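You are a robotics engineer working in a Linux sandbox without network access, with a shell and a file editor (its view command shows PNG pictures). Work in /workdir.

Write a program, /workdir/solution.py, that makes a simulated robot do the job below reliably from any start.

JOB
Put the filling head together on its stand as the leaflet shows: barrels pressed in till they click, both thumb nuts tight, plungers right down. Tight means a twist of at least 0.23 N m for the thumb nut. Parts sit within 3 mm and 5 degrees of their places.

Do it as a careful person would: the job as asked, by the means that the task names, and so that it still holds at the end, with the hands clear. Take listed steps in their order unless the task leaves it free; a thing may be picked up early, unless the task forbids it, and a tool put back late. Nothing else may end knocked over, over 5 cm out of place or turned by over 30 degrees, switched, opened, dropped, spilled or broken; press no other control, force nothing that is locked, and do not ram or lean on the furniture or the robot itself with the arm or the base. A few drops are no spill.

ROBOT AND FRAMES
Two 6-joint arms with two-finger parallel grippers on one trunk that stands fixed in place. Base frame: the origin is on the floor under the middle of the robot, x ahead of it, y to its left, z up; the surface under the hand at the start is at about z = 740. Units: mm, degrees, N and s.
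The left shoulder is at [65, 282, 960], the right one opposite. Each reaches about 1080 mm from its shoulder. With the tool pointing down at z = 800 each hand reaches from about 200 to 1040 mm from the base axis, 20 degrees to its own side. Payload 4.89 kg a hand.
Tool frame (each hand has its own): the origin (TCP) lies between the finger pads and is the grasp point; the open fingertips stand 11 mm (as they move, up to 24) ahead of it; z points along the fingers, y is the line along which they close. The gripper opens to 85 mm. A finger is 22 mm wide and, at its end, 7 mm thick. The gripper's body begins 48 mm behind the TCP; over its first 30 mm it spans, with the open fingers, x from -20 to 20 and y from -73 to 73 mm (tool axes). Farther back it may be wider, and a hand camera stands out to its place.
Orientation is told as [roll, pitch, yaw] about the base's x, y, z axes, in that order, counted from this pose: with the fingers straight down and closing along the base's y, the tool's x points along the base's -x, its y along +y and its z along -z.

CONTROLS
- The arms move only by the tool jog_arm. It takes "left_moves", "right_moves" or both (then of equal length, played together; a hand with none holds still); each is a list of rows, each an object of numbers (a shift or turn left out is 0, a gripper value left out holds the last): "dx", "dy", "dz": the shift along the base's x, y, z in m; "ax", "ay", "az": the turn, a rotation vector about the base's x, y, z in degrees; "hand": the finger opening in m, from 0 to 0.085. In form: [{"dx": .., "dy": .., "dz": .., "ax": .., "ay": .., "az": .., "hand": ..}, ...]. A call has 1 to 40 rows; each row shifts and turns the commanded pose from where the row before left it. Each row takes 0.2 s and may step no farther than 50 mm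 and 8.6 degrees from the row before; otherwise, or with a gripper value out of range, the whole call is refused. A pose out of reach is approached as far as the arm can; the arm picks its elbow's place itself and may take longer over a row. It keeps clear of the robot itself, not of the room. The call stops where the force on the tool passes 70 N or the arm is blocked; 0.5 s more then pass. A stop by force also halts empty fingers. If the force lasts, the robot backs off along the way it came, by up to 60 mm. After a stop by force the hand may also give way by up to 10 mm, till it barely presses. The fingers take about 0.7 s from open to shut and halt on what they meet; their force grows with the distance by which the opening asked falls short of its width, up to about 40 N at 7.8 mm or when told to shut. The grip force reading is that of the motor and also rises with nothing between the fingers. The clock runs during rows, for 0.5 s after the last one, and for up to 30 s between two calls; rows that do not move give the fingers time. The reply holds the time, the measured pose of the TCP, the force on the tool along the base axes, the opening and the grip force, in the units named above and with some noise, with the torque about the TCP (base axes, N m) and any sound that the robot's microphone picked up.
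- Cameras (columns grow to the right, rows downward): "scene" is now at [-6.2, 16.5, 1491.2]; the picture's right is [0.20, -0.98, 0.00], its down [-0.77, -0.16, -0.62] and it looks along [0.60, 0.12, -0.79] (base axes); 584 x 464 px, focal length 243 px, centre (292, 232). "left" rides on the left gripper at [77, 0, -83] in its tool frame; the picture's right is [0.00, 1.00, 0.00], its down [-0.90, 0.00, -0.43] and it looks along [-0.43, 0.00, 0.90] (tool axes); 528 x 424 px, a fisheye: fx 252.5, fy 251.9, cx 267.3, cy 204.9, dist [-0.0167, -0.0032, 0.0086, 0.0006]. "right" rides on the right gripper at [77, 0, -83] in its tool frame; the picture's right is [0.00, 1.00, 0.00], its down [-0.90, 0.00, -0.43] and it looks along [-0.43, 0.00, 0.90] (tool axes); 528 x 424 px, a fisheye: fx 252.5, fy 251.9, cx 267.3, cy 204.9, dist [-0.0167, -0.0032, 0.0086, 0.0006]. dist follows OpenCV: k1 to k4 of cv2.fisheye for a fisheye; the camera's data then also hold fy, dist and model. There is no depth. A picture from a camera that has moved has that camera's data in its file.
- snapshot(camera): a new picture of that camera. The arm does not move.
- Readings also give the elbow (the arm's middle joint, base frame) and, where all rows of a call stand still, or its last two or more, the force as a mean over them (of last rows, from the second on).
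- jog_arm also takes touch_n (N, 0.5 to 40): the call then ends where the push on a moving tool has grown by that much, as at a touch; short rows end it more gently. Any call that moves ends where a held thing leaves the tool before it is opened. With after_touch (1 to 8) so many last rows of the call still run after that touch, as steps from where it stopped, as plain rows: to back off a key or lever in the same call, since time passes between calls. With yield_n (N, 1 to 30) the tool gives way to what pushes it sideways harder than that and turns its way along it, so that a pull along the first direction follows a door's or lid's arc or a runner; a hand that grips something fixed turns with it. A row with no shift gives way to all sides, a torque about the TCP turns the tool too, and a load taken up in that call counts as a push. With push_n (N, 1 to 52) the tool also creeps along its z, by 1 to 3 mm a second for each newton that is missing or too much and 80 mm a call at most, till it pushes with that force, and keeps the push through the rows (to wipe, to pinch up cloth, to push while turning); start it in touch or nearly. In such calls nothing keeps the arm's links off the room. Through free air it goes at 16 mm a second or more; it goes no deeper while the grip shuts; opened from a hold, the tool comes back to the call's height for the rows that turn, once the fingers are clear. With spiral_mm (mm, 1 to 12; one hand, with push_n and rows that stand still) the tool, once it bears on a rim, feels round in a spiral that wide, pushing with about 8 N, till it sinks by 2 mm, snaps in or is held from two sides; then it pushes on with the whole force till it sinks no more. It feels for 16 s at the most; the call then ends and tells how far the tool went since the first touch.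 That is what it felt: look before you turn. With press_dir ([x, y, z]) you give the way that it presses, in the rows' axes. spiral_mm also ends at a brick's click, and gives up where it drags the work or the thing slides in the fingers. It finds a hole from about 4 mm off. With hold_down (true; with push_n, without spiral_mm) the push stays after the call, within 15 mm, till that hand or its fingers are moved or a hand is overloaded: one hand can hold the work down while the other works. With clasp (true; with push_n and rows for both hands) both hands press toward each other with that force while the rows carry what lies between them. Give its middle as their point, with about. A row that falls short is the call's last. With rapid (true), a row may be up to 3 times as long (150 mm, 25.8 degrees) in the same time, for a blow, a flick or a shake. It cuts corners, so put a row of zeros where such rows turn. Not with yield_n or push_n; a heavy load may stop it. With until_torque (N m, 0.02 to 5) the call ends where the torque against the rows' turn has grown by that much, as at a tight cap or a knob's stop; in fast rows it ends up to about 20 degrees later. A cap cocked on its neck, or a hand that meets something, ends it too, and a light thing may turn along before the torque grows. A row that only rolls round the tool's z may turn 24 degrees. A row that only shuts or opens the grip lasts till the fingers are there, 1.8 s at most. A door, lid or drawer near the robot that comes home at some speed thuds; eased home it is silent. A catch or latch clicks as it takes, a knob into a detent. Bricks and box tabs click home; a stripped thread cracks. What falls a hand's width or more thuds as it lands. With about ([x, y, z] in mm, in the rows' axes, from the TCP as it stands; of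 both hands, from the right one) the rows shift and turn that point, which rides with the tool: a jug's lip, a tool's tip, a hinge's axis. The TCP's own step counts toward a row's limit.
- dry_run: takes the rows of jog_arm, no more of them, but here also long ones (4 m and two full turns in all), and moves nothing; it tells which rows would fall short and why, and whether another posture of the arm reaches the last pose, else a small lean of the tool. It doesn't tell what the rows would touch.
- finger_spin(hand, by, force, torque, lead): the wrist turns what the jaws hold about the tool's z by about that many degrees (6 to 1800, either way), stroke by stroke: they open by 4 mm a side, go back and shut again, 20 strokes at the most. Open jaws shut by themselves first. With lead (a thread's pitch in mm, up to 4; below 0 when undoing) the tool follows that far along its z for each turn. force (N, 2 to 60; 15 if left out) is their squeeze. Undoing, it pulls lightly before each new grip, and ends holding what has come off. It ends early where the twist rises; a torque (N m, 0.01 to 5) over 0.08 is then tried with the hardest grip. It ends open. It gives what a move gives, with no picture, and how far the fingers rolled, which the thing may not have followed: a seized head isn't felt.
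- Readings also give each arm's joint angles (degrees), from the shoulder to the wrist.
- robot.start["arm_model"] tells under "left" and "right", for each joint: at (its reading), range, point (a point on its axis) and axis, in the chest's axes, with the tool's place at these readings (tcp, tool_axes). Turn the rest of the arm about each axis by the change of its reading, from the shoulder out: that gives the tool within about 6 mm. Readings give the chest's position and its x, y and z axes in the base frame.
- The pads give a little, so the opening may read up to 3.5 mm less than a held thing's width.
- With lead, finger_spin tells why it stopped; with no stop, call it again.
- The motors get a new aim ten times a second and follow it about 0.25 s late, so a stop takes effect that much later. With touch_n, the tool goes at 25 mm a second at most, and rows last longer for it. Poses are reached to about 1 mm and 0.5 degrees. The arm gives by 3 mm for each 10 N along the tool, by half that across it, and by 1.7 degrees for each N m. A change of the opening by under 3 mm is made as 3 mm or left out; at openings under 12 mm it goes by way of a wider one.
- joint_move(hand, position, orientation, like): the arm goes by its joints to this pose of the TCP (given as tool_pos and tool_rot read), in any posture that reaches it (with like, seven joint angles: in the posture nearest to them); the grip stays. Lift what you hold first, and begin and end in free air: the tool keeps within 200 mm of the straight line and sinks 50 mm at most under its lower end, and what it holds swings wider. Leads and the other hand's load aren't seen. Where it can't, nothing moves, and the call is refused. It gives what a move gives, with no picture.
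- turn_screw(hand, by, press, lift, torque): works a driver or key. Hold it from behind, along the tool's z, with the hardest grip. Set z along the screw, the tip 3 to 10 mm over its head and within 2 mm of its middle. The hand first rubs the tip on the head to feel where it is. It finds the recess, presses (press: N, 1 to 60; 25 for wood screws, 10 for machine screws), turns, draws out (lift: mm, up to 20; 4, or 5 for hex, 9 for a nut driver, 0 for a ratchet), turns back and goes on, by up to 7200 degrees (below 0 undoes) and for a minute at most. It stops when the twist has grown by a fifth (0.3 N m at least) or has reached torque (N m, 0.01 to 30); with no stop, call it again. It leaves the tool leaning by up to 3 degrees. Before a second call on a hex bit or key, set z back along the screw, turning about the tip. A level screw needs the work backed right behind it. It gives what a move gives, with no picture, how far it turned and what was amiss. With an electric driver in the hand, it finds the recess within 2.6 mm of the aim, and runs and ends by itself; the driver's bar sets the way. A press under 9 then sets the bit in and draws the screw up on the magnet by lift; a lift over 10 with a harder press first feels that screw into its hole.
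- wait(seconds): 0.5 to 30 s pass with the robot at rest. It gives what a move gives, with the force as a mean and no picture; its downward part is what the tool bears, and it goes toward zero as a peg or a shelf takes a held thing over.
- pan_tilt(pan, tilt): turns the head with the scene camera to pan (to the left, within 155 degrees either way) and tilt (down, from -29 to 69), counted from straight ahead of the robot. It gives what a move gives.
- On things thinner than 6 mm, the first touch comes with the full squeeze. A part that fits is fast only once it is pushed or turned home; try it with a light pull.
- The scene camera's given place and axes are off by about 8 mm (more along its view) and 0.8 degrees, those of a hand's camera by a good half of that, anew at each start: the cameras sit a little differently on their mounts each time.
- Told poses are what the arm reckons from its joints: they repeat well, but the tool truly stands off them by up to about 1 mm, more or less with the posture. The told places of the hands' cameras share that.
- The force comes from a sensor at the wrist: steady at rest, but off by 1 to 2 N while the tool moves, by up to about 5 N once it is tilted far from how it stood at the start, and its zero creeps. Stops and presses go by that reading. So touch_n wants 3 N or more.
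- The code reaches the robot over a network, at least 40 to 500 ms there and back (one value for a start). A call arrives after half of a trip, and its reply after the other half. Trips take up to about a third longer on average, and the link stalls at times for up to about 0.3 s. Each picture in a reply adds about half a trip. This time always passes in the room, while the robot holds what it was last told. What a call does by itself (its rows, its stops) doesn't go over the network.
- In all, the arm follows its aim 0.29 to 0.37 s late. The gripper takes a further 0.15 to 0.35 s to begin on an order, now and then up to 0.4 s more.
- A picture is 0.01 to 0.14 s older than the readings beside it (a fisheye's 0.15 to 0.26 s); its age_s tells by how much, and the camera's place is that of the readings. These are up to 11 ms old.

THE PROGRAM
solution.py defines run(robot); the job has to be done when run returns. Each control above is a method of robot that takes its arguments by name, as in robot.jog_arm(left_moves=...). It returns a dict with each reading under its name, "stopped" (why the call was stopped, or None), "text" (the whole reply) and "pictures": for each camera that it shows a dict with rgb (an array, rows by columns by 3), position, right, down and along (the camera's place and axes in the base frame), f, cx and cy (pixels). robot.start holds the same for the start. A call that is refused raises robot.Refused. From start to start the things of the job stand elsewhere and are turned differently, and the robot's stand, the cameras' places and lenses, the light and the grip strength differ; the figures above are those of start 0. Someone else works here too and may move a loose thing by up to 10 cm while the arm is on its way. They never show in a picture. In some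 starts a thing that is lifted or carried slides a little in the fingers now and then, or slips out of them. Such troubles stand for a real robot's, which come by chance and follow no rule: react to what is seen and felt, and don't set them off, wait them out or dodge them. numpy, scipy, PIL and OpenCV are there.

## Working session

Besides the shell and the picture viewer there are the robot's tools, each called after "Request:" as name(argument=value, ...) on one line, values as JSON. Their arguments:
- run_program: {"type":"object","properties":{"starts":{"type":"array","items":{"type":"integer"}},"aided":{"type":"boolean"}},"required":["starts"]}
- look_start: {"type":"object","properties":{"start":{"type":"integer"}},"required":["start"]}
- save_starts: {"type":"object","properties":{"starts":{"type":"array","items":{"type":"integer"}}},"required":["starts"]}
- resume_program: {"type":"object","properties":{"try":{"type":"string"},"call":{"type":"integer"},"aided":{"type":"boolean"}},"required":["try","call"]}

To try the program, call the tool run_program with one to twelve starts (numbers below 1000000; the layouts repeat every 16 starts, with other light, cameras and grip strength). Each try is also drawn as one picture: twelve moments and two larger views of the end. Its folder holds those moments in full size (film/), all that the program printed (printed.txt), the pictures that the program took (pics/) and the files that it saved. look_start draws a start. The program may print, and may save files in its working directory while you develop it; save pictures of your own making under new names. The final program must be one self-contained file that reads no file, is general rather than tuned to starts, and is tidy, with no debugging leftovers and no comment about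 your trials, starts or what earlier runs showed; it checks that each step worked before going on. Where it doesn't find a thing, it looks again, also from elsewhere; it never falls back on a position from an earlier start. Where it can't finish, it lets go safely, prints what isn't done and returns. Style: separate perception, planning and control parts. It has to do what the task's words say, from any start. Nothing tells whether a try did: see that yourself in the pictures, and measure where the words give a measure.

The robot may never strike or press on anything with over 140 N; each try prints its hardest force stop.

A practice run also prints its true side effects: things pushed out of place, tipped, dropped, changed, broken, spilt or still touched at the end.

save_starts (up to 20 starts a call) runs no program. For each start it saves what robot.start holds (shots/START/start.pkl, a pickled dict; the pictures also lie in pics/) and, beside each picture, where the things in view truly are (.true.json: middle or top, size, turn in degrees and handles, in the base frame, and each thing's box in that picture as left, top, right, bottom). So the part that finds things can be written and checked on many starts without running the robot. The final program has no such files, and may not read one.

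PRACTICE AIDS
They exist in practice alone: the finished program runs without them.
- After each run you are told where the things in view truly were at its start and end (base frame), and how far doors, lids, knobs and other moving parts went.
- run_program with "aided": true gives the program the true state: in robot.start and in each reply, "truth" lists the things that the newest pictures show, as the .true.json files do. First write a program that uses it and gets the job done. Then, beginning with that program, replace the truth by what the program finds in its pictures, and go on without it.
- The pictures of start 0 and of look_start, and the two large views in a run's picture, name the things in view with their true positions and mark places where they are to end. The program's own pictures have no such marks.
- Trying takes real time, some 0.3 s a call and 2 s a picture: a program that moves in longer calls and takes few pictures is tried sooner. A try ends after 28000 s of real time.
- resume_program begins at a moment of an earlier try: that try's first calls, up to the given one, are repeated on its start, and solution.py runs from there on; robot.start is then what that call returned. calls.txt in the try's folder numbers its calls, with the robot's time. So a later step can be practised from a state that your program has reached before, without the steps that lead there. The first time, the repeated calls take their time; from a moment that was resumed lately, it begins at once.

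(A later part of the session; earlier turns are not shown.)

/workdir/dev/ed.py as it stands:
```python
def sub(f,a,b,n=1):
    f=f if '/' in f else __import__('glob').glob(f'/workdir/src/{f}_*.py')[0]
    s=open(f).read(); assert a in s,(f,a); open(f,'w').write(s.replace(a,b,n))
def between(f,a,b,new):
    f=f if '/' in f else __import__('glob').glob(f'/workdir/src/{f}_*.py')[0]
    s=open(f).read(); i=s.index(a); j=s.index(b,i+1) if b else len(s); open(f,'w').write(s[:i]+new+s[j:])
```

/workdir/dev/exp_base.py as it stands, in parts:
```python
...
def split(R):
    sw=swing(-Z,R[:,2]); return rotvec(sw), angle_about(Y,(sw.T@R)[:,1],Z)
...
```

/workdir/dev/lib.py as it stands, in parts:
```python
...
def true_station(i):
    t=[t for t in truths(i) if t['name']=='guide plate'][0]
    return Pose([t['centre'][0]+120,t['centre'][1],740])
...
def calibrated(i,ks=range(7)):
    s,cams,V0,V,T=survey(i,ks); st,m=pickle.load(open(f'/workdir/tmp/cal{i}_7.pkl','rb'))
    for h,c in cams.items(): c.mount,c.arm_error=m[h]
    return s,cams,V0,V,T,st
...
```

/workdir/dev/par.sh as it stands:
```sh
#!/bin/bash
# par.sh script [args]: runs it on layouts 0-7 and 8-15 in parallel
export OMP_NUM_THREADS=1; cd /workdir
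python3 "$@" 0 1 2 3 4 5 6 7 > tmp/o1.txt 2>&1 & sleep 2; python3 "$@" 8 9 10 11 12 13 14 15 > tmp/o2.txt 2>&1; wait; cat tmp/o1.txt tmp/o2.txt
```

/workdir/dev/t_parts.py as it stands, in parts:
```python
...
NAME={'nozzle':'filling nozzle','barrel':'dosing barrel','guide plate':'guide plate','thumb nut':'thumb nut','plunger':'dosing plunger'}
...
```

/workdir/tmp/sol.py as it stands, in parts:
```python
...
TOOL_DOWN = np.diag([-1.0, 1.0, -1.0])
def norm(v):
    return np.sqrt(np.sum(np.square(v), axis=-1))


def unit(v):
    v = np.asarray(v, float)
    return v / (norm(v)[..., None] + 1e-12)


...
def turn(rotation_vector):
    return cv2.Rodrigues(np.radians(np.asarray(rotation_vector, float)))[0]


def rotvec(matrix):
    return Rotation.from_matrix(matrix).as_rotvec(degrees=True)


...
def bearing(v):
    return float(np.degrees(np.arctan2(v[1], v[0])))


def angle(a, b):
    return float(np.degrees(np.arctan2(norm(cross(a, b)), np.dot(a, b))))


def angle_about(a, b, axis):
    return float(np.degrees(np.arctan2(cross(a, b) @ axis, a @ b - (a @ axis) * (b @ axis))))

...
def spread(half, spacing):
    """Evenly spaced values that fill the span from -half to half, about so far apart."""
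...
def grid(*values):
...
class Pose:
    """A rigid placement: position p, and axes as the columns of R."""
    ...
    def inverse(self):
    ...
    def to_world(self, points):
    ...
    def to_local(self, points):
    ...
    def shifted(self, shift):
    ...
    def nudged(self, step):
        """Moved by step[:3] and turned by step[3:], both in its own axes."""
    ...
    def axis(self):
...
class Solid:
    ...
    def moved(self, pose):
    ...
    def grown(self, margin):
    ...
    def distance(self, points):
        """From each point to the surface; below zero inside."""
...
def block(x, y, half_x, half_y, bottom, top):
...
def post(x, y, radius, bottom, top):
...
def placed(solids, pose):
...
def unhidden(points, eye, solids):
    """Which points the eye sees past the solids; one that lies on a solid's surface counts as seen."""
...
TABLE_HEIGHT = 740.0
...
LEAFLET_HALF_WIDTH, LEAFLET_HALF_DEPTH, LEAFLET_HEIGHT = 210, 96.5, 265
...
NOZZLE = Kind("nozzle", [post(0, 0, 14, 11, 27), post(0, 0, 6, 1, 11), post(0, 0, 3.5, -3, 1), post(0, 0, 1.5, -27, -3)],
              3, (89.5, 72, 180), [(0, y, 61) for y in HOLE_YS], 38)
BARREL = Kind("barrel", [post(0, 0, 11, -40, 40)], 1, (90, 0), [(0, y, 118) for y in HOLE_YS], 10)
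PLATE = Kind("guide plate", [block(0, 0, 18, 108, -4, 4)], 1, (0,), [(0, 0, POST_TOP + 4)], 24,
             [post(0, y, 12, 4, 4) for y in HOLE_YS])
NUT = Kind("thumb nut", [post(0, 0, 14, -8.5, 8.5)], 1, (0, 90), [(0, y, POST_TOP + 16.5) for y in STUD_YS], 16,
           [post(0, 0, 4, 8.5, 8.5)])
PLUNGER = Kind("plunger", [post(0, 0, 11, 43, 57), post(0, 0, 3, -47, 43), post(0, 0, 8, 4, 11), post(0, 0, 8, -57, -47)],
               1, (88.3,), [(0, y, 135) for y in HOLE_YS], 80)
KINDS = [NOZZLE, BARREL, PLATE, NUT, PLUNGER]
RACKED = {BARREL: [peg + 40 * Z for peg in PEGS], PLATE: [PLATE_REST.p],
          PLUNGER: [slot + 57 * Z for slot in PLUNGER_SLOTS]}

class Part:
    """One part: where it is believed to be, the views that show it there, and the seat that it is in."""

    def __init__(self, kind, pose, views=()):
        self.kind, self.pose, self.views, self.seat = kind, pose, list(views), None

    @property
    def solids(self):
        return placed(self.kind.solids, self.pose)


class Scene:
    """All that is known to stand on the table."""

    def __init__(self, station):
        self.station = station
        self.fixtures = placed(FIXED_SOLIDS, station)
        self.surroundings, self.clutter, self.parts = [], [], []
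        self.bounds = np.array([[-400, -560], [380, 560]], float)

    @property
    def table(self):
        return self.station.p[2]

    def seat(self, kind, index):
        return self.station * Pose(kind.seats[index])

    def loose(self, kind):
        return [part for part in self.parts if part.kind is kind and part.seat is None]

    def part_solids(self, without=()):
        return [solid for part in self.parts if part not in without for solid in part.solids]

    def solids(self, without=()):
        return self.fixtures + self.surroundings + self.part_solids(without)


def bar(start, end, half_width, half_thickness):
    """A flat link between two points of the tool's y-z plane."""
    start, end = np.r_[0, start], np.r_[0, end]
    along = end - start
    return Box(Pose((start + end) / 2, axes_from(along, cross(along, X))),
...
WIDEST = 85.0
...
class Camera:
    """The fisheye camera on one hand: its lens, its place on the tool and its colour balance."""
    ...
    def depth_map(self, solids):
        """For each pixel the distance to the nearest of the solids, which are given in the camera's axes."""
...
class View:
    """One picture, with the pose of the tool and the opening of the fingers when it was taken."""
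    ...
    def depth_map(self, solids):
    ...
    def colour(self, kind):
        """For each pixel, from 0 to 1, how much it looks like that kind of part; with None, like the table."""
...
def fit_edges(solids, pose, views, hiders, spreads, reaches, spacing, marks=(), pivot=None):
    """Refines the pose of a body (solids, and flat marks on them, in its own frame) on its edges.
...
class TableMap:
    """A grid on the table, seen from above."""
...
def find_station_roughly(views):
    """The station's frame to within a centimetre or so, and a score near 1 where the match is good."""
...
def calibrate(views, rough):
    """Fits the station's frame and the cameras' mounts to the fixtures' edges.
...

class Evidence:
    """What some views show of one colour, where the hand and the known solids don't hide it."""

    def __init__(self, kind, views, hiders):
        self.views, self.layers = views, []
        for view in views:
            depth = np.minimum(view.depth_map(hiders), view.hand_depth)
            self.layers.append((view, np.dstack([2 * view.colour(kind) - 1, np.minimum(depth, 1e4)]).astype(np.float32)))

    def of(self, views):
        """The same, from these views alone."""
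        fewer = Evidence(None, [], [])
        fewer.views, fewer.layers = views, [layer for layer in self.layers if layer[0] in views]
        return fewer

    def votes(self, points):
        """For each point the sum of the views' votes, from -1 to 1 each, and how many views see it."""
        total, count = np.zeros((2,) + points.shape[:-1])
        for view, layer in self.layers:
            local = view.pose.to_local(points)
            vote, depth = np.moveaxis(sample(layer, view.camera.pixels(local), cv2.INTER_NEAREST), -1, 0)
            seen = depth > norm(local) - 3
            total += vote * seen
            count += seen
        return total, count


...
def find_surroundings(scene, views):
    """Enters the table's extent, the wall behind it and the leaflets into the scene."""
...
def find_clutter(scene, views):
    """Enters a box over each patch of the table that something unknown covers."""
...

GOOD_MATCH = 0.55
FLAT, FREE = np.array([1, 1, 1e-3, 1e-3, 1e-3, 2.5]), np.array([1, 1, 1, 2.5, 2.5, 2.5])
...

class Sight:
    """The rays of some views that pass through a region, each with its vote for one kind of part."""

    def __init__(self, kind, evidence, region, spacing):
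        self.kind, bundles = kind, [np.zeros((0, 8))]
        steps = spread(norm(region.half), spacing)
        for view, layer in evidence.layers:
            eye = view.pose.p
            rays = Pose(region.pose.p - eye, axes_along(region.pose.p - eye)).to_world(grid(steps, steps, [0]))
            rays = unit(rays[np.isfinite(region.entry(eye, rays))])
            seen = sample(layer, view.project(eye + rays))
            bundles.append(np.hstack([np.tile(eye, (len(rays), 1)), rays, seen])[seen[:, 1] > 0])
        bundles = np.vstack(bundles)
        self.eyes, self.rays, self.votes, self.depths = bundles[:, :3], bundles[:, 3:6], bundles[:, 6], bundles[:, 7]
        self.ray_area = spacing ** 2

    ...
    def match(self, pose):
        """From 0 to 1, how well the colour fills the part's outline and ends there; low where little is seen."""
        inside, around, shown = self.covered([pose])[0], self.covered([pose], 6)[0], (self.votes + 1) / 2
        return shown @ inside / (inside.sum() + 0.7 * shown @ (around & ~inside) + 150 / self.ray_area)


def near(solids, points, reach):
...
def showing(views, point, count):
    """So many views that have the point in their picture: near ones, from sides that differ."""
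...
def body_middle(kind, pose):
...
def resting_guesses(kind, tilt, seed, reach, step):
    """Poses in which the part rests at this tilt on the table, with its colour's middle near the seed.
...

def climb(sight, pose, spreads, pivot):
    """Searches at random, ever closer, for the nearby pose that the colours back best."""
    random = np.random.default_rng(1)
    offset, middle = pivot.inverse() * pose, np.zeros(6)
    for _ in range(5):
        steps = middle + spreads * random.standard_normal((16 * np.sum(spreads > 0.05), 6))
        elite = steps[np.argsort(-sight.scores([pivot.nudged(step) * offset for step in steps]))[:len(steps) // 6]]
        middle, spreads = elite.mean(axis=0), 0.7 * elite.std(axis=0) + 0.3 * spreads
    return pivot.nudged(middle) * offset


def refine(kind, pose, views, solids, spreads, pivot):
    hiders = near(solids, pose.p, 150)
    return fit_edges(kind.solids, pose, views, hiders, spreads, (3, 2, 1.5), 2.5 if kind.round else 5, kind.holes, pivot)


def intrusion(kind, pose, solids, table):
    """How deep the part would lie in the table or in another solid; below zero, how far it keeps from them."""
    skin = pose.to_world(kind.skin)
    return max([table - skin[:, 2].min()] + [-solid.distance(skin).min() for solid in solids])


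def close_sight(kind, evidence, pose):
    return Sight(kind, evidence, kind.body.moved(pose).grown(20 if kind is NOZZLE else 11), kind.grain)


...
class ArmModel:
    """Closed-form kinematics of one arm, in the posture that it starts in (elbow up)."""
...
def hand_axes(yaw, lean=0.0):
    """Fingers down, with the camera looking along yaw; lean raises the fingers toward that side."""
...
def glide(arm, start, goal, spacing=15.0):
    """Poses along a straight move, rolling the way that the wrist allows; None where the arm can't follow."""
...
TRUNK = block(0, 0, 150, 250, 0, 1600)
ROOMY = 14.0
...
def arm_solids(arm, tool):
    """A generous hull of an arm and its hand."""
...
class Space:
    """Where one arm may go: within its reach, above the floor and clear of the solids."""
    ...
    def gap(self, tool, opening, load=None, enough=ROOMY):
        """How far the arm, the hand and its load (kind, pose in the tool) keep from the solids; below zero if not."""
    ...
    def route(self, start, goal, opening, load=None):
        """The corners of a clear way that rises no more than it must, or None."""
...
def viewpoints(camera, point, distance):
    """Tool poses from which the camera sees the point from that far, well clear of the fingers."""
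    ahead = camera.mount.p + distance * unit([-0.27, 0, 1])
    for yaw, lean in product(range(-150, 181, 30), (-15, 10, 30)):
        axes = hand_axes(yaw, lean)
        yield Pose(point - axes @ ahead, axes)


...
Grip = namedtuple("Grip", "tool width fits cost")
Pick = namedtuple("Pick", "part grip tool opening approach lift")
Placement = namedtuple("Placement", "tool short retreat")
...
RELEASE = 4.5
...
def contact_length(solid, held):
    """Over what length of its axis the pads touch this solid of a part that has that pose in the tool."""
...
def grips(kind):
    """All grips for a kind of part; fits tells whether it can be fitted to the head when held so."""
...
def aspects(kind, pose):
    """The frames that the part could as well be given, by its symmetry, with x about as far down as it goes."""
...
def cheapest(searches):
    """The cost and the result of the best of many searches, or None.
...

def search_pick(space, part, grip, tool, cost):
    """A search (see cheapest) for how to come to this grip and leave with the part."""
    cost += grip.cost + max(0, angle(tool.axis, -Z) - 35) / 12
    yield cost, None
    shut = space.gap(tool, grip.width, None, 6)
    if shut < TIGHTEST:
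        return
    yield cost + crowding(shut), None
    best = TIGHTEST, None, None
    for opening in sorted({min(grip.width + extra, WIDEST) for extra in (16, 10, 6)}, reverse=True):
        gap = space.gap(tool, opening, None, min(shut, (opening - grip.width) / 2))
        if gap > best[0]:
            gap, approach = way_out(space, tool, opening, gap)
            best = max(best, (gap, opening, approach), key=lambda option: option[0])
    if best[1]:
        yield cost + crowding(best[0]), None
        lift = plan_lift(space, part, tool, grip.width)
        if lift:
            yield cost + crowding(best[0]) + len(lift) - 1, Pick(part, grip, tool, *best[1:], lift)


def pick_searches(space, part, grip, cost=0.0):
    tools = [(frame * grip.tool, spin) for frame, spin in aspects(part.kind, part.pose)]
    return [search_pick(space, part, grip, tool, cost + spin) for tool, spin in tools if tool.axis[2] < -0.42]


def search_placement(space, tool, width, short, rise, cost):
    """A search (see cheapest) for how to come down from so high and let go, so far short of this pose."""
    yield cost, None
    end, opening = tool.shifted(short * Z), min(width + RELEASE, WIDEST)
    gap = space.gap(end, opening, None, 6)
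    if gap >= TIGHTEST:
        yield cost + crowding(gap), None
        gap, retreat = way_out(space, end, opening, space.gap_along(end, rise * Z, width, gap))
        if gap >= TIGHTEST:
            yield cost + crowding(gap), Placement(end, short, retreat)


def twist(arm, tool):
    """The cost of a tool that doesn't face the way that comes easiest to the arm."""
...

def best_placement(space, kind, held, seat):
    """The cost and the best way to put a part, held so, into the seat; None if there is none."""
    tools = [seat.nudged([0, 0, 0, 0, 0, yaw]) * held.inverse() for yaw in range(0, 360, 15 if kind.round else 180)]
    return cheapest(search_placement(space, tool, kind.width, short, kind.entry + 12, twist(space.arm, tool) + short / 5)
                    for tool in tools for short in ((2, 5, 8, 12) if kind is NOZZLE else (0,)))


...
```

```bash
cd /workdir && export OMP_NUM_THREADS=1 && PYTHONPATH=dev python3 - <<'E'
from ed import *
between('e','GOOD_MATCH','class Sight','''# How a pose may vary (shifts, then turns): on a level top, freely, in a seat, and between the fingers.
FLAT, FREE = np.array([1, 1, 1e-3, 1e-3, 1e-3, 2.5]), np.array([1, 1, 1, 2.5, 2.5, 2.5])
SEATED, PINCHED = np.array([0.5, 0.5, 1.5, 0.7, 0.7, 0.3]), np.array([1, 0.1, 1, 0.1, 2, 0.15])


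class Fit(namedtuple("Fit", "pose match share")):
    """A part's pose, with how well its colour (match) and its edges (share) agree with the pictures."""

    @property
    def merit(self):
        return self.match + self.share

    @property
    def sound(self):
        return self.match > 0.5 and self.merit > 0.92


def best_fit(fits):
    return max(fits, key=lambda fit: fit.merit, default=None)


''')
sub('e','+ 150 / self.ray_area','+ 50 / self.ray_area')
between('e','def refine','def intrusion','''def refine(sight, pose, spreads, pivot=None):
    """The fit that the part's edges give, starting from this pose."""
    kind = sight.kind
    pose, share = fit_edges(kind.solids, pose, sight.views, near(sight.hiders, pose.p, 150), spreads, (3, 2, 1.5),
                            2.5 if kind.round else 5, kind.holes, pivot or body_middle(kind, pose))
    return Fit(pose, sight.match(pose), share)


''')
sub('e','''        self.kind, bundles = kind, [np.zeros((0, 8))]
        steps = spread(norm(region.half), spacing)
''','''        self.kind, self.views, self.hiders = evidence.kind, evidence.views, evidence.hiders
        steps, bundles = spread(norm(region.half), spacing), [np.zeros((0, 8))]
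''')
sub('e','def __init__(self, kind, evidence, region, spacing):','def __init__(self, evidence, region, spacing):')
sub('e','''def climb(sight, pose, spreads, pivot):
    """Searches at random, ever closer, for the nearby pose that the colours back best."""
    random = np.random.default_rng(1)
''','''def climb(sight, pose, spreads, pivot=None):
    """Searches at random, ever closer, for the nearby pose that the colours back best."""
    random, pivot = np.random.default_rng(1), pivot or body_middle(sight.kind, pose)
''')
between('d','class Evidence','    def votes','''class Evidence:
    """What some views show of one kind's colour, where the hand and the known solids don't hide it."""

    def __init__(self, kind, views, hiders, layers=None):
        self.kind, self.views, self.hiders = kind, views, hiders
        self.layers = [(view, self._layer(view)) for view in views] if layers is None else layers

    def _layer(self, view):
        depth = np.minimum(view.depth_map(self.hiders), view.hand_depth)
        return np.dstack([2 * view.colour(self.kind) - 1, np.minimum(depth, 1e4)]).astype(np.float32)

    def of(self, views):
        """The same, from these views alone."""
        return Evidence(self.kind, views, self.hiders, [layer for layer in self.layers if layer[0] in views])

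''')
between('e','def close_sight',None,'''def close_sight(evidence, pose):
    kind = evidence.kind
    return Sight(evidence, kind.body.moved(pose).grown(20 if kind is NOZZLE else 12), kind.grain)


def fit_at_seed(evidence, seed, table):
    """The fit of a resting part that best explains the colour over the seed, if any does."""
    kind = evidence.kind
    coarse = Sight(evidence, post(*seed[:2], 2 * kind.size, seed[2], seed[2] + 30), 2 * kind.grain)
    fits, most = [], 0
    for tilt in kind.tilts:
        long = kind.size > 20 and not (kind.round and tilt == 0)
        guesses = resting_guesses(kind, tilt, seed, (kind.size if long else 9, 9), 3 * kind.grain)
        scores = coarse.scores(guesses) * coarse.ray_area
        if scores.max() < 0.6 * most + 30:
            continue
        pose, most = guesses[scores.argmax()], max(most, scores.max())
        sight = close_sight(evidence, pose)
        if not long:
            middle = np.mean([guesses[i].to_world(kind.blob) for i in np.argsort(-scores)[:len(scores) // 9]], axis=0)
            guesses = resting_guesses(kind, tilt, np.r_[middle[:2], seed[2]], (3.6, 3.6), 2.4)
            pose = guesses[sight.scores(guesses).argmax()]
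        pose = climb(sight, pose, (3 if long else 2) * FLAT)
        options = [(refine(sight, pose, 2 * FLAT), 0.0)]
        if near(evidence.hiders, pose.to_world(kind.skin), 2.5):
            options.append((refine(sight, climb(sight, pose, 1.8 * FREE), 2 * FREE), 0.02))
        for fit, doubt in options:
            doubt += 0.05 * max(0, intrusion(kind, fit.pose, evidence.hiders, table) - 0.7)
            fits.append(fit._replace(share=fit.share - doubt))
    return best_fit(fits)


def find_seeds(scene, evidence, around):
    """Points on the table and on other tops, best first, over which the views agree on the colour."""
    low, high = np.maximum(scene.bounds[0], [-500, -640]), np.minimum(scene.bounds[1], [500, 640])
    maps = [TableMap(scene.station, low, high, 3.0)]
    for solid in scene.fixtures + scene.part_solids():
        top = solid.pose.shifted(solid.half[2] * Z)
        if isinstance(solid, Box) and top.axis[2] > 0.99 and top.p[2] > scene.table + 6:
            maps.append(TableMap(top, -solid.half[:2], solid.half[:2], 3.0))
    seeds = []
    for table in maps:
        points = table.points(12 if evidence.kind.round else 6)
        total, count = evidence.votes(points)
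        backing = cv2.GaussianBlur(total / (count + 0.25), (0, 0), 1.5)
        if around is not None:
            backing[norm(points[..., :2] - around[:2]) > 190] = -1
        while backing.max() > 0.2:
            index = np.unravel_index(backing.argmax(), backing.shape)
            seeds.append((backing.max() - 0.1 * (table is not maps[0]), table.place(index)))
            cv2.circle(backing, (int(index[1]), int(index[0])), 7 if evidence.kind.round else 20, -1, -1)
    return [place for _, place in sorted(seeds, key=lambda seed: -seed[0])[:20]]


def overlap(kind, pose, other):
    return np.mean(kind.body.moved(other).distance(pose.to_world(kind.body.grown(-3).skin(4))) < 0) > 0.1


def fit_upright(evidence, pose, rise):
    """The fit of a part that stands in a rack or a seat: at this pose, or so much higher at the most."""
    body = evidence.kind.body.moved(pose.shifted(rise / 2 * Z))
    sight = Sight(evidence, type(body)(body.pose, body.half + [14, 14, 14 + rise / 2]), evidence.kind.grain)
    guesses = [pose.shifted(height * Z) for height in np.arange(0, rise + 0.1, 2)]
    scores = sight.scores(guesses)
    return best_fit(refine(sight, guess, SEATED) for guess in {pose, guesses[scores.argmax()]})


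def find_parts(kind, scene, views, wanted, around=None):
    """Up to so many parts of the kind that the scene doesn't hold yet, the most certain first."""
    evidence, fits = Evidence(kind, views, scene.solids()), []
    places = [(scene.station * Pose(place), 0) for place in RACKED.get(kind, [])]
    places += [(scene.seat(kind, index), kind.entry) for index in scene.open_seats(kind)]
    for pose, rise in places:
        if all(norm(part.pose.p - pose.p) > 10 for part in scene.parts if part.kind is kind):
            fits.append(fit_upright(evidence.of(showing(views, pose.p, 6)), pose, rise))
    fits = [fit for fit in fits if fit.sound and fit.share > 0.35]
    for seed in find_seeds(scene, evidence, around) if len(fits) < wanted else []:
        if all(kind.body.moved(fit.pose).distance(seed + 10 * Z) > 6 for fit in fits if fit.sound):
            fits += filter(None, [fit_at_seed(evidence.of(showing(views, seed, 6)), seed, scene.table)])
    parts = []
    for fit in sorted(fits, key=lambda fit: -fit.merit):
        if fit.sound and len(parts) < wanted and not any(overlap(kind, fit.pose, part.pose) for part in parts):
            parts.append(Part(kind, fit.pose))
    return parts


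def fit_again(part, view, scene):
    """The fit of a resting part in a new, close view, near where it was."""
    sight = close_sight(Evidence(part.kind, [view], scene.solids([part])), part.pose)
    kept, slid = (refine(sight, pose, FLAT) for pose in (part.pose, climb(sight, part.pose, 2 * FLAT)))
    return slid if slid.merit > kept.merit + 0.03 else kept


def fit_held(part, tool, views, scene):
    """The fit of a part that may have slid between the fingers of the tool."""
    sight = close_sight(Evidence(part.kind, views, scene.solids([part])), part.pose)
    pivot = tool.nudged([0, 0, 12, 0, 0, 0])
    kept = refine(sight, part.pose, PINCHED, pivot)
    slid = refine(sight, climb(sight, part.pose, 4 * PINCHED, pivot), 2 * PINCHED, pivot)
    return slid if slid.merit > kept.merit + 0.05 else kept


''')
between('b','class Part:','class Scene','''class Part:
    """One part: where it is believed to be, and the number of the seat in which it is fitted."""

    def __init__(self, kind, pose):
        self.kind, self.pose, self.seat = kind, pose, None

    @property
    def solids(self):
        return placed(self.kind.solids, self.pose)


''')
sub('b','''    def loose(self, kind):''','''    def open_seats(self, kind):
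        """The seats of this kind that are empty, if the parts that go in before it are all fitted."""
        fitted = [(part.kind, part.seat) for part in self.parts]
        ready = all((earlier, index) in fitted for earlier in KINDS[:KINDS.index(kind)] for index in range(len(earlier.seats)))
        return [index for index in range(len(kind.seats)) if ready and (kind, index) not in fitted]

    def loose(self, kind):''')
sub('b','''        return self.fixtures + self.surroundings + self.part_solids(without)
''','''        return self.fixtures + self.surroundings + self.part_solids(without)

    def obstacles(self, without=()):
        """The solids to keep clear of, with a wide berth for what is no part of the job."""
        clutter = [box for box in self.clutter if all(box.distance(part.pose.p) > 0 for part in self.parts)]
        return self.fixtures + [solid.grown(8) for solid in self.surroundings] + clutter + self.part_solids(without)
''')
between('m','def best_placement',None,'''def best_placement(space, kind, held, seat, near_to=None):
    """The cost and the best way to put a part, held so, into the seat; None if there is none."""
    def search(yaw, short):
        tool = seat.nudged([0, 0, 0, 0, 0, yaw]) * held.inverse()
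        cost = norm(rotvec(tool.R @ near_to.R.T)) / 10 if near_to else twist(space.arm, tool)
        return search_placement(space, tool, kind.width, short, kind.entry + 12, cost + short / 5)

    return cheapest(search(yaw, short) for yaw in range(0, 360, 15 if kind.round else 180)
                    for short in ((2, 5, 8, 12) if kind is NOZZLE else (0,)))


class Planner:
    """Chooses the hand, the part and the grip for the next move, given the scene and where the hands are."""

    def __init__(self, scene, hands):
        self.scene, self.hands = scene, hands
        self.active, self.failed = None, []

    def space(self, hand, without=(), clearance=0.8, parked=False):
        """The hand's space; the other arm is taken where it is, or where it will be once it has made way."""
        others = [solid for other in self.hands if other is not hand
                  for solid in arm_solids(other.arm, other.park if parked else other.pose)]
        return Space(hand.arm, [TRUNK] + others + self.scene.obstacles(without), self.scene.table + clearance)

    def _pick_searches(self, hand, part, only_fitting):
        space = self.space(hand, [part], parked=True)
        cost = 0.7 * (hand is not self.active) + norm(part.pose.p - hand.arm.base) / 400
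        for grip in grips(part.kind):
            for frame, spin in aspects(part.kind, part.pose) if grip.fits or not only_fitting else []:
                tool = frame * grip.tool
                if tool.axis[2] < -0.42:
                    tried = sum(norm(tool.p - old.p) < 6 and abs(tool.axis @ old.axis) > 0.99 for old in self.failed)
                    yield space, search_pick(space, hand, part, grip, tool, cost + spin + 3 * tried)

    def fitting(self, parts, seat, placements=None):
        """The cost and the best pick from which one of the parts can go straight to the seat, or None."""
        placements = {} if placements is None else placements

        def search(space, picking):
            for cost, pick in picking:
                yield cost, None
                if pick:
                    key = pick.hand, pick.grip
                    if key not in placements:
                        placements[key] = best_placement(space, pick.part.kind, pick.grip.tool.inverse(), seat)
                    if placements[key]:
                        yield cost + placements[key][0], pick

        return cheapest(search(*entry) for hand in self.hands for part in parts
                        for entry in self._pick_searches(hand, part, True))

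    def any_pick(self, parts):
        """The cost and the best pick of one of the parts, whatever the grip, or None."""
        return cheapest(picking for hand in self.hands for part in parts
                        for _, picking in self._pick_searches(hand, part, False))

    def next_pick(self, parts, seat):
        """The pick to make, and whether its part goes to the seat or is only laid out on the open table."""
        direct = self.fitting(parts, seat)
        indirect = None if direct and direct[0] < 8 else self.any_pick(parts)
        if direct and (not indirect or direct[0] < indirect[0] + 4):
            return direct[1], True
        if not indirect:
            skin = np.vstack([part.pose.to_world(part.kind.skin) for part in parts])
            indirect = self.any_pick([other for other in self.scene.parts
                                      if other.seat is None and other not in parts and near(other.solids, skin, 45)])
        return indirect and (indirect[1], False)

    def laying_out(self, hand, part, held, width, seat):
        """How to lay a held part on the open table, so that it can go from there to the seat if one is given."""
        kind, scene, placements = part.kind, self.scene, {}
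        space = self.space(hand, [part], clearance=-3)
        solids = scene.obstacles([part])

        def search(pose, cost):
            tool = pose * held.inverse()
            for cost, placement in search_placement(space, tool, width, 0, 40, cost + twist(hand.arm, tool) / 2):
                yield cost, None
                if placement:
                    kept, part.pose = part.pose, pose
                    after = self.fitting([part], seat, placements) if seat else (0,)
                    part.pose = kept
                    if after:
                        yield cost + max(0, after[0] - 5), placement

        def searches():
            for x, y in grid(np.arange(-300, 100, 45), np.arange(-400, 401, 50)):
                place = scene.station.to_world([x, y, 0])
                inside = np.all(([x, y] > scene.bounds[0] + 110) & ([x, y] < scene.bounds[1] - 110))
                room = min(solid.distance(place + 10 * Z) for solid in solids) - kind.skin.max()
                for yaw in range(0, 360, 30) if inside and room > 35 else []:
                    axes = turn(yaw * Z) @ turn(kind.tilts[0] * Y)
                    cost = norm(place - part.pose.p) / 200 + max(0, 70 - room) / 15 + max(0, x + 200) / 60
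                    if kind.tilts[0] and seat:
                        cost += angle(axes[:, 2], unit((hand.arm.base - place) * [1, 1, 0])) / 40
                    yield search(Pose(place + kind.height(axes) * Z, axes), cost)

        best = cheapest(searches())
        return best and best[1]

    def viewpoint(self, hand, kind, pose, seen_from, without=()):
        """A free pose from which the hand's camera sees much of a part there, from a side that is new; or None."""
        space, skin = self.space(hand, clearance=20), pose.to_world(kind.painted[0].skin(12))
        point, hiders = pose.to_world(kind.blob), near(self.scene.solids(without), pose.p, 150)

        def search(tool, distance):
            eye = tool.to_world(hand.camera.mount.p)
            apart = min([angle(eye - point, other - point) for other in seen_from] + [40])
            cost = distance / 100 + (40 - apart) / 8 + norm(tool.p - hand.pose.p) / 300
            cost += norm(rotvec(tool.R @ hand.pose.R.T)) / 120
            yield cost, None
            if space.gap(tool, hand.opening) >= ROOMY:
                yield cost + 6 * (1 - unhidden(skin, eye, hiders).mean()), tool

        best = cheapest(search(tool, distance) for distance in (230, 300)
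                        for tool in viewpoints(hand.camera, point, distance))
        return best and best[1]


''')
sub('m','Pick = namedtuple("Pick", "part grip','Pick = namedtuple("Pick", "hand part grip')
sub('m','def search_pick(space, part, grip, tool, cost):','def search_pick(space, hand, part, grip, tool, cost):')
sub('m','Pick(part, grip, tool,','Pick(hand, part, grip, tool,')
between('m','def pick_searches','def search_placement','')
sub('l','product(range(-150, 181, 30), (-15, 10, 30))','product(range(-150, 181, 30), (-25, -5, 15, 35))')
E
cat > src/n_hand.py <<'E'
# ======================================================================================================
# Control: one hand
# ======================================================================================================

TOUCH = 5.0
STILL = [{}, {}]


class Mishap(Exception):
    """A step that didn't go as planned."""


class Dropped(Mishap):
    """The part has left the fingers."""


def row(start, goal):
    step = np.r_[(goal.p - start.p) / 1000, rotvec(goal.R @ start.R.T)]
    return dict(zip(("dx", "dy", "dz", "ax", "ay", "az"), step.tolist()))


class Hand:
    """One arm with its gripper and its camera, and the part that it holds."""

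    def __init__(self, robot, side, readings):
        self.robot, self.side, self.readings = robot, side, readings
        self.sign = 1 if side == "left" else -1
        self.arm = ArmModel(robot.start["arm_model"][side], readings["chest position"])
        self.camera = Camera(robot.start["pictures"][side], self.told)
        self.park = Pose([380, 480 * self.sign, TABLE_HEIGHT + 380], TOOL_DOWN)
        self.part = self.held = self.width = None
        self.clicks = 0

    @property
    def told(self):
        axes = Rotation.from_euler("xyz", self.readings[f"{self.side}_tool_rot"], degrees=True).as_matrix()
        return Pose(self.readings[f"{self.side}_tool_pos"], axes @ TOOL_DOWN)

    @property
    def pose(self):
        return self.told.shifted(self.camera.arm_error)

    @property
    def opening(self):
        return min(self.readings[f"{self.side}_width"], WIDEST)

    @property
    def load(self):
        return self.part and (self.part.kind, self.held)

    def view(self, picture):
        return View(self.camera, picture, self.told, self.opening)

    def look(self):
        return self.view(self.robot.snapshot(camera=self.side)["pictures"][self.side])

    def _call(self, control, **arguments):
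        """Runs one control and takes in its readings; returns why it stopped early, or None."""
        try:
            reply = control(**arguments)
        except self.robot.Refused as refusal:
            raise Mishap(f"the {self.side} arm refused a move: {refusal}") from None
        self.readings.update(reply)
        self.clicks += any(line.startswith("heard") and ("snap" in line or "click" in line)
                           for line in reply["text"].splitlines())
        if self.part:
            self.part.pose = self.pose * self.held
            if self.opening < self.width - 4:
                raise Dropped(f"the {self.part.kind.name} slipped out of the {self.side} hand")
        return reply["stopped"]

    def jog(self, rows, **options):
        for first in range(0, len(rows), 40):
            stopped = self._call(self.robot.jog_arm, **{f"{self.side}_moves": rows[first:first + 40]}, **options)
            if stopped:
                return stopped
        return None

    def follow(self, corners, pace, opening=None):
        """Goes through free air from corner to corner, so many mm a row, and then sets the fingers."""
        rows, start = [], self.pose
        for corner in corners:
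            poses = glide(self.arm, start, corner, min(pace, 24)) or [start, corner]
            rows += [row(a, b) for a, b in zip(poses, poses[1:])] + STILL
            start = corner
        if opening is not None and abs(opening - self.opening) > 1:
            rows.append({"hand": opening / 1000})
        stopped = self.jog(rows)
        if stopped or norm(self.pose.p - start.p) > 6:
            raise Mishap(f"the {self.side} arm didn't get where it was sent: {stopped or 'out of reach'}")

    def settle(self, goal):
        """Comes to a nearby pose as exactly as the arm can."""
        for _ in range(3):
            if norm(self.pose.p - goal.p) < 0.25 and norm(rotvec(goal.R @ self.pose.R.T)) < 0.2:
                break
            self.follow([goal], 10)

    def feel(self, shift, pace, touch=TOUCH):
        """Makes a straight move of so many mm a row that ends at a touch; returns how much of it is left."""
        goal, count = self.pose.p + shift, int(np.ceil(norm(shift) / pace))
        if count:
            self.jog([row(Pose(), Pose(shift / count))] * count + STILL, touch_n=touch)
        return float((goal - self.pose.p) @ unit(shift))

    def feel_for_hole(self, push):
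        """Bears on a rim and feels round till the part sinks in."""
        self.jog(STILL, push_n=push, spiral_mm=4, press_dir=[0, 0, -1])

    def shut(self):
        self.jog([{"hand": 0.0}] + STILL)

    def hold(self, part, held):
        self.part, self.held, self.width = part, held, self.opening
        part.pose = self.pose * held

    def let_go(self, opening):
        self.part = None
        self.jog([{"hand": min(opening, WIDEST) / 1000}] + STILL)

    def screw(self, degrees, pitch, torque):
        """Turns what lies between the fingers, up to this torque; returns how far, and whether it got there."""
        self.part = None
        stopped = self._call(self.robot.finger_spin, hand=self.side, by=degrees, lead=pitch, torque=torque)
        return self.readings["fingers rolled"], "torque asked for" in (stopped or "")


E
cat > src/o_job.py <<'E'
# ======================================================================================================
# The job
# ======================================================================================================

# Poses (x, y, z, yaw, lean) in the station's frame from which the left hand surveys it; the right mirrors them.
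SURVEY = [(-150, 230, 300, 0, -15), (90, 260, 320, -60, -10), (50, 70, 310, 10, -8), (-30, 10, 215, -80, -10),
          (-30, -40, 215, 80, -10), (-150, 40, 170, 0, 25), (-20, 215, 175, 0, -15)]
OUTSKIRTS = [(-260, 60, 260, 0, -20), (-230, 400, 280, 30, -15), (60, 430, 300, 0, -10), (200, 330, 330, -70, 0)]

HOVER = 14.0
CLICK_FORCE, PLUNGER_FORCE = 22.0, 14.0
NUT_PITCH, NUT_THREAD, NUT_TORQUE = 1.25, 5.0, 0.4


def centred(kind, held, grip):
    """A part's pose in the tool, once the closing jaws have centred and squared it."""
    planned = grip.tool.inverse()
    pitch = angle_about(planned.axis, held.axis * np.sign(held.axis @ planned.axis), Y) if abs(planned.axis[1]) < 0.5 else 0
    axes = turn(pitch * Y) @ planned.R
    anchor = np.r_[0, 0, np.clip(grip.tool.to_world([0, 0, 15])[2], -kind.skin[:, 2].max(), kind.skin[:, 2].max())]
    seen = held.to_world(anchor * np.sign(held.axis @ planned.axis))
    return Pose([seen[0], planned.to_world(anchor)[1], seen[2]] - axes @ anchor, axes)


class Job:
    def __init__(self, robot):
        readings = dict(robot.start)
        self.hands = [Hand(robot, side, readings) for side in ("left", "right")]
        self.first_views = [hand.view(robot.start["pictures"][hand.side]) for hand in self.hands]
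        self.scene = self.planner = None

    # Getting about

    def travel(self, hand, goal, opening=None):
        """Takes the hand by a clear way to the goal, and gives it this opening."""
        if hand is not self.planner.active:
            for other in self.hands:
                if other is not hand and norm(other.pose.p - other.park.p) > 20:
                    self.planner.active = other
                    self.travel(other, other.park)
            self.planner.active = hand
        space = self.planner.space(hand, [hand.part], clearance=6)
        corners = space.route(hand.pose, goal, hand.opening, hand.load)
        if corners is None and opening is not None:
            corners = space.route(hand.pose, goal, opening)
            if corners:
                hand.let_go(opening)
        if corners is None:
            raise Mishap(f"the {hand.side} arm has no clear way")
        hand.follow(corners, 16 if hand.part else 24, opening)

    def withdraw(self, hand):
        """Backs the hand out of a tight place, by touch."""
        for _ in range(3):
            space = self.planner.space(hand, [hand.part], clearance=-10)
            if space.gap(hand.pose, hand.opening, hand.load) > 6 and hand.pose.p[2] > self.scene.table + 55:
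                break
            ways = [Z] if hand.part else [Z, -hand.pose.axis, unit(Z - hand.pose.axis)]
            way = max(ways, key=lambda way: sum(max(-9, space.gap(hand.pose.shifted(step * way), hand.opening))
                                                for step in (8, 16, 28, 40)))
            hand.feel(40 * way, 5, touch=15)

    # Looking

    def tour(self, stops):
        """Views from the given poses, taken by each hand in turn."""
        views = []
        for hand in sorted(self.hands, key=lambda hand: hand is not self.planner.active):
            for x, y, z, yaw, lean in stops:
                goal = self.scene.station * Pose([x, hand.sign * y, z], hand_axes(hand.sign * yaw, lean))
                if self.planner.space(hand, parked=True).gap(goal, hand.opening) > 5:
                    self.travel(hand, goal)
                    views.append(hand.look())
        return views

    def survey(self):
        """Finds the station, calibrates the cameras on it and enters all that stands on the table."""
        views = self.first_views
        for _ in range(3):
            station, score = find_station_roughly(views)
            self.scene = Scene(station)
            self.scene.surroundings = [block(260, 0, 180, 700, 0, LEAFLET_HEIGHT if score > 0.5 else 400).moved(station)]
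            self.planner = Planner(self.scene, self.hands)
            if score < 0.5:
                views = [self.look_from_above(hand) for hand in self.hands]
                continue
            views = self.tour(SURVEY)
            station, quality = calibrate(views, station)
            if quality > 0.5:
                break
        else:
            raise Mishap("the stand wasn't found")
        self.scene = self.planner.scene = Scene(station)
        views += self.first_views
        find_surroundings(self.scene, views)
        for kind in (PLATE, PLUNGER, NOZZLE, BARREL, NUT):
            self.scene.parts += find_parts(kind, self.scene, views, len(kind.seats))
        find_clutter(self.scene, views)

    def look_from_above(self, hand):
        hand.follow([Pose([hand.pose.p[0] % 200 + 420, 170 * hand.sign, TABLE_HEIGHT + 400], TOOL_DOWN)], 24)
        return hand.look()

    def look_round(self, kind, pose, count, without=()):
        """Views of a place from so many sides."""
        views = []
        for _ in range(count):
            for hand in sorted(self.hands, key=lambda hand: hand is not self.planner.active):
                goal = self.planner.viewpoint(hand, kind, pose, [view.pose.p for view in views], without)
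                if goal:
                    self.travel(hand, goal)
                    views.append(hand.look())
                    break
        return views

    def missing(self, kind):
        return len(kind.seats) - sum(part.kind is kind for part in self.scene.parts)

    def search(self, kind, last_seen=None):
        """Looks for the parts of this kind that the scene lacks: near where one was, then all over the table."""
        views = []
        if last_seen is not None:
            views = self.look_round(kind, Pose([*last_seen[:2], self.scene.table + 12]), 3)
            self.scene.parts += find_parts(kind, self.scene, views, self.missing(kind), last_seen)
        for stops in (SURVEY, OUTSKIRTS):
            if self.missing(kind):
                views += self.tour(stops)
                self.scene.parts += find_parts(kind, self.scene, views, self.missing(kind))

    def find_again(self, part):
        self.scene.parts.remove(part)
        self.search(part.kind, part.pose.to_world(part.kind.blob))

    # Picking up and laying down

    def grasp(self, pick):
        """Looks at the part once more and grips it; False if it isn't where the pick was planned."""
        hand, part = pick.hand, pick.part
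        self.travel(hand, pick.tool.shifted(pick.approach), pick.opening)
        fit = fit_again(part, hand.look(), self.scene)
        if not fit.sound:
            print(f"The {part.kind.name} isn't where it was; looking for it.")
            self.planner.failed.append(pick.tool)
            self.find_again(part)
            return False
        tool = fit.pose * part.pose.inverse() * pick.tool
        if part.kind.round and abs(part.pose.axis[2]) > 0.9:
            tool = pick.tool.shifted(fit.pose.to_world(part.kind.blob) - part.pose.to_world(part.kind.blob))
        part.pose = fit.pose
        if self.planner.space(hand, [part], clearance=0).gap(tool, pick.opening, None, 1) < -0.3:
            return False
        hand.settle(tool.shifted(pick.approach))
        ahead = tool.p - hand.pose.p
        left = hand.feel(ahead - 7 * unit(ahead), 5)
        if left < 2:
            left = hand.feel(tool.p - hand.pose.p, 1.5)
        if left < 2:
            hand.shut()
            if abs(hand.opening - pick.grip.width + 0.3) < 1.3:
                hand.hold(part, centred(part.kind, hand.pose.inverse() * part.pose, pick.grip))
                return True
            hand.let_go(pick.opening)
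        print(f"The fingers didn't get a good hold of the {part.kind.name}; looking again.")
        self.planner.failed.append(pick.tool)
        hand.feel(tool.p + pick.approach - hand.pose.p, 5, touch=15)
        self.find_again(part)
        return False

    def lift(self, pick):
        for shift in pick.lift:
            if pick.hand.feel(shift, 5, touch=10) > 5:
                raise Mishap(f"the {pick.part.kind.name} is caught")

    def release(self, hand, retreat):
        hand.let_go(hand.opening + RELEASE)
        hand.feel(retreat, 5, touch=10)

    def lay_out(self, hand, seat=None):
        """Lays the held part on the open table and finds it there again."""
        part = hand.part
        placement = seat and self.planner.laying_out(hand, part, hand.held, hand.width, seat)
        placement = placement or self.planner.laying_out(hand, part, hand.held, hand.width, None)
        if not placement:
            raise Mishap(f"there is no room to lay the {part.kind.name} down")
        self.travel(hand, placement.tool.shifted(30 * Z))
        if hand.feel(-20 * Z, 4) < 2:
            hand.feel(-14 * Z, 1.2, touch=4)
        self.release(hand, placement.retreat)
        self.find_again(part)

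    # Fitting

    def line_up(self, hand, seat):
        """Brings the held part upright just over its seat, as the camera shows it to sit in the fingers."""
        part, kind, looked = hand.part, hand.part.kind, False
        for _ in range(4):
            space = self.planner.space(hand, [part])
            best = best_placement(space, kind, hand.held, seat, hand.pose if looked else None)
            if not best or contact_length(kind.body, hand.held) < 4:
                return None
            hover = best[1].tool.shifted((kind.entry + HOVER - best[1].short) * Z)
            if not (looked and norm(hover.p - hand.pose.p) < 3 and angle(part.pose.axis * np.sign(part.pose.axis[2]), Z) < 2.5):
                self.travel(hand, hover)
                fit = fit_held(part, hand.pose, [hand.look()], self.scene)
                if not fit.sound:
                    return None
                hand.held, part.pose, looked = hand.pose.inverse() * fit.pose, fit.pose, True
            else:
                hand.settle(hover)
                return best[1]
        return None

    def lower(self, hand, seat, short):
        """Lowers the held part by touch till it is so far short of its seat; False if it won't go in."""
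        kind = hand.part.kind

        def height():
            return hand.part.pose.p[2] - seat.p[2]

        hand.feel(-(height() - kind.entry - 3) * Z, 4)
        for _ in range(3):
            stretches = [(kind.entry - 4, 1.2), (short + 7, 3)] if kind.entry > 30 else []
            for level, pace in stretches + [(short, 1.2)]:
                if height() > level and hand.feel(-(height() - level) * Z, pace) > 1.5:
                    break
            if height() < short + 2.5:
                return True
            hand.feel_for_hole(10)
        return height() < short + 2.5

    def press_home(self, hand, force):
        """Pushes the held part down till the push has grown by this much."""
        hand.feel(-(force + 6) * Z, 1.2, touch=force)

    def tighten(self, hand, seat):
        """Screws the nut down till it is tight; False if it doesn't get tight."""
        turned = 0
        for _ in range(4):
            rolled, tight = hand.screw(1800, NUT_PITCH, NUT_TORQUE)
            turned += rolled
            if tight:
                return True
        return False

    def fit(self, hand, index):
        """Fits the held part to that seat and makes sure that it sits there."""
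        part, kind = hand.part, hand.part.kind
        seat, clicks = self.scene.seat(kind, index), hand.clicks
        for _ in range(3):
            if self.seat_of(part) == index:
                placement = Placement(hand.pose, 0, -45 * hand.pose.axis)
            else:
                placement = self.line_up(hand, seat)
            if not placement:
                break
            if self.lower(hand, seat, NUT_THREAD if kind is NUT else placement.short):
                done = self.make_fast(hand, seat, clicks)
                self.release(hand, placement.retreat)
                return self.check(hand, part, index, done)
            print(f"The {kind.name} didn't go in; lining it up again.")
            hand.feel((seat.p[2] + kind.entry + HOVER - part.pose.p[2]) * Z, 4, touch=15)
        self.lay_out(hand, seat)

    def make_fast(self, hand, seat, clicks):
        """What the lowered part still needs: a click, a tight twist or a last push. False if that fails."""
        kind = hand.part.kind
        if kind is NUT:
            return self.tighten(hand, seat)
        if kind is BARREL:
            for force in (CLICK_FORCE, 1.6 * CLICK_FORCE):
                if hand.clicks == clicks:
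                    self.press_home(hand, force)
            return hand.clicks > clicks
        if kind is not NOZZLE:
            self.press_home(hand, PLUNGER_FORCE if kind is PLUNGER else 8)
        return True

    def seat_of(self, part):
        """The open seat in which a part already stands, if not yet home; or None."""
        for index in self.scene.open_seats(part.kind):
            x, y, z = self.scene.seat(part.kind, index).to_local(part.pose.p)
            if np.hypot(x, y) < 3 and -4 < z < part.kind.entry - 2 and abs(part.pose.axis[2]) > 0.98:
                return index
        return None

    def check(self, hand, part, index, done):
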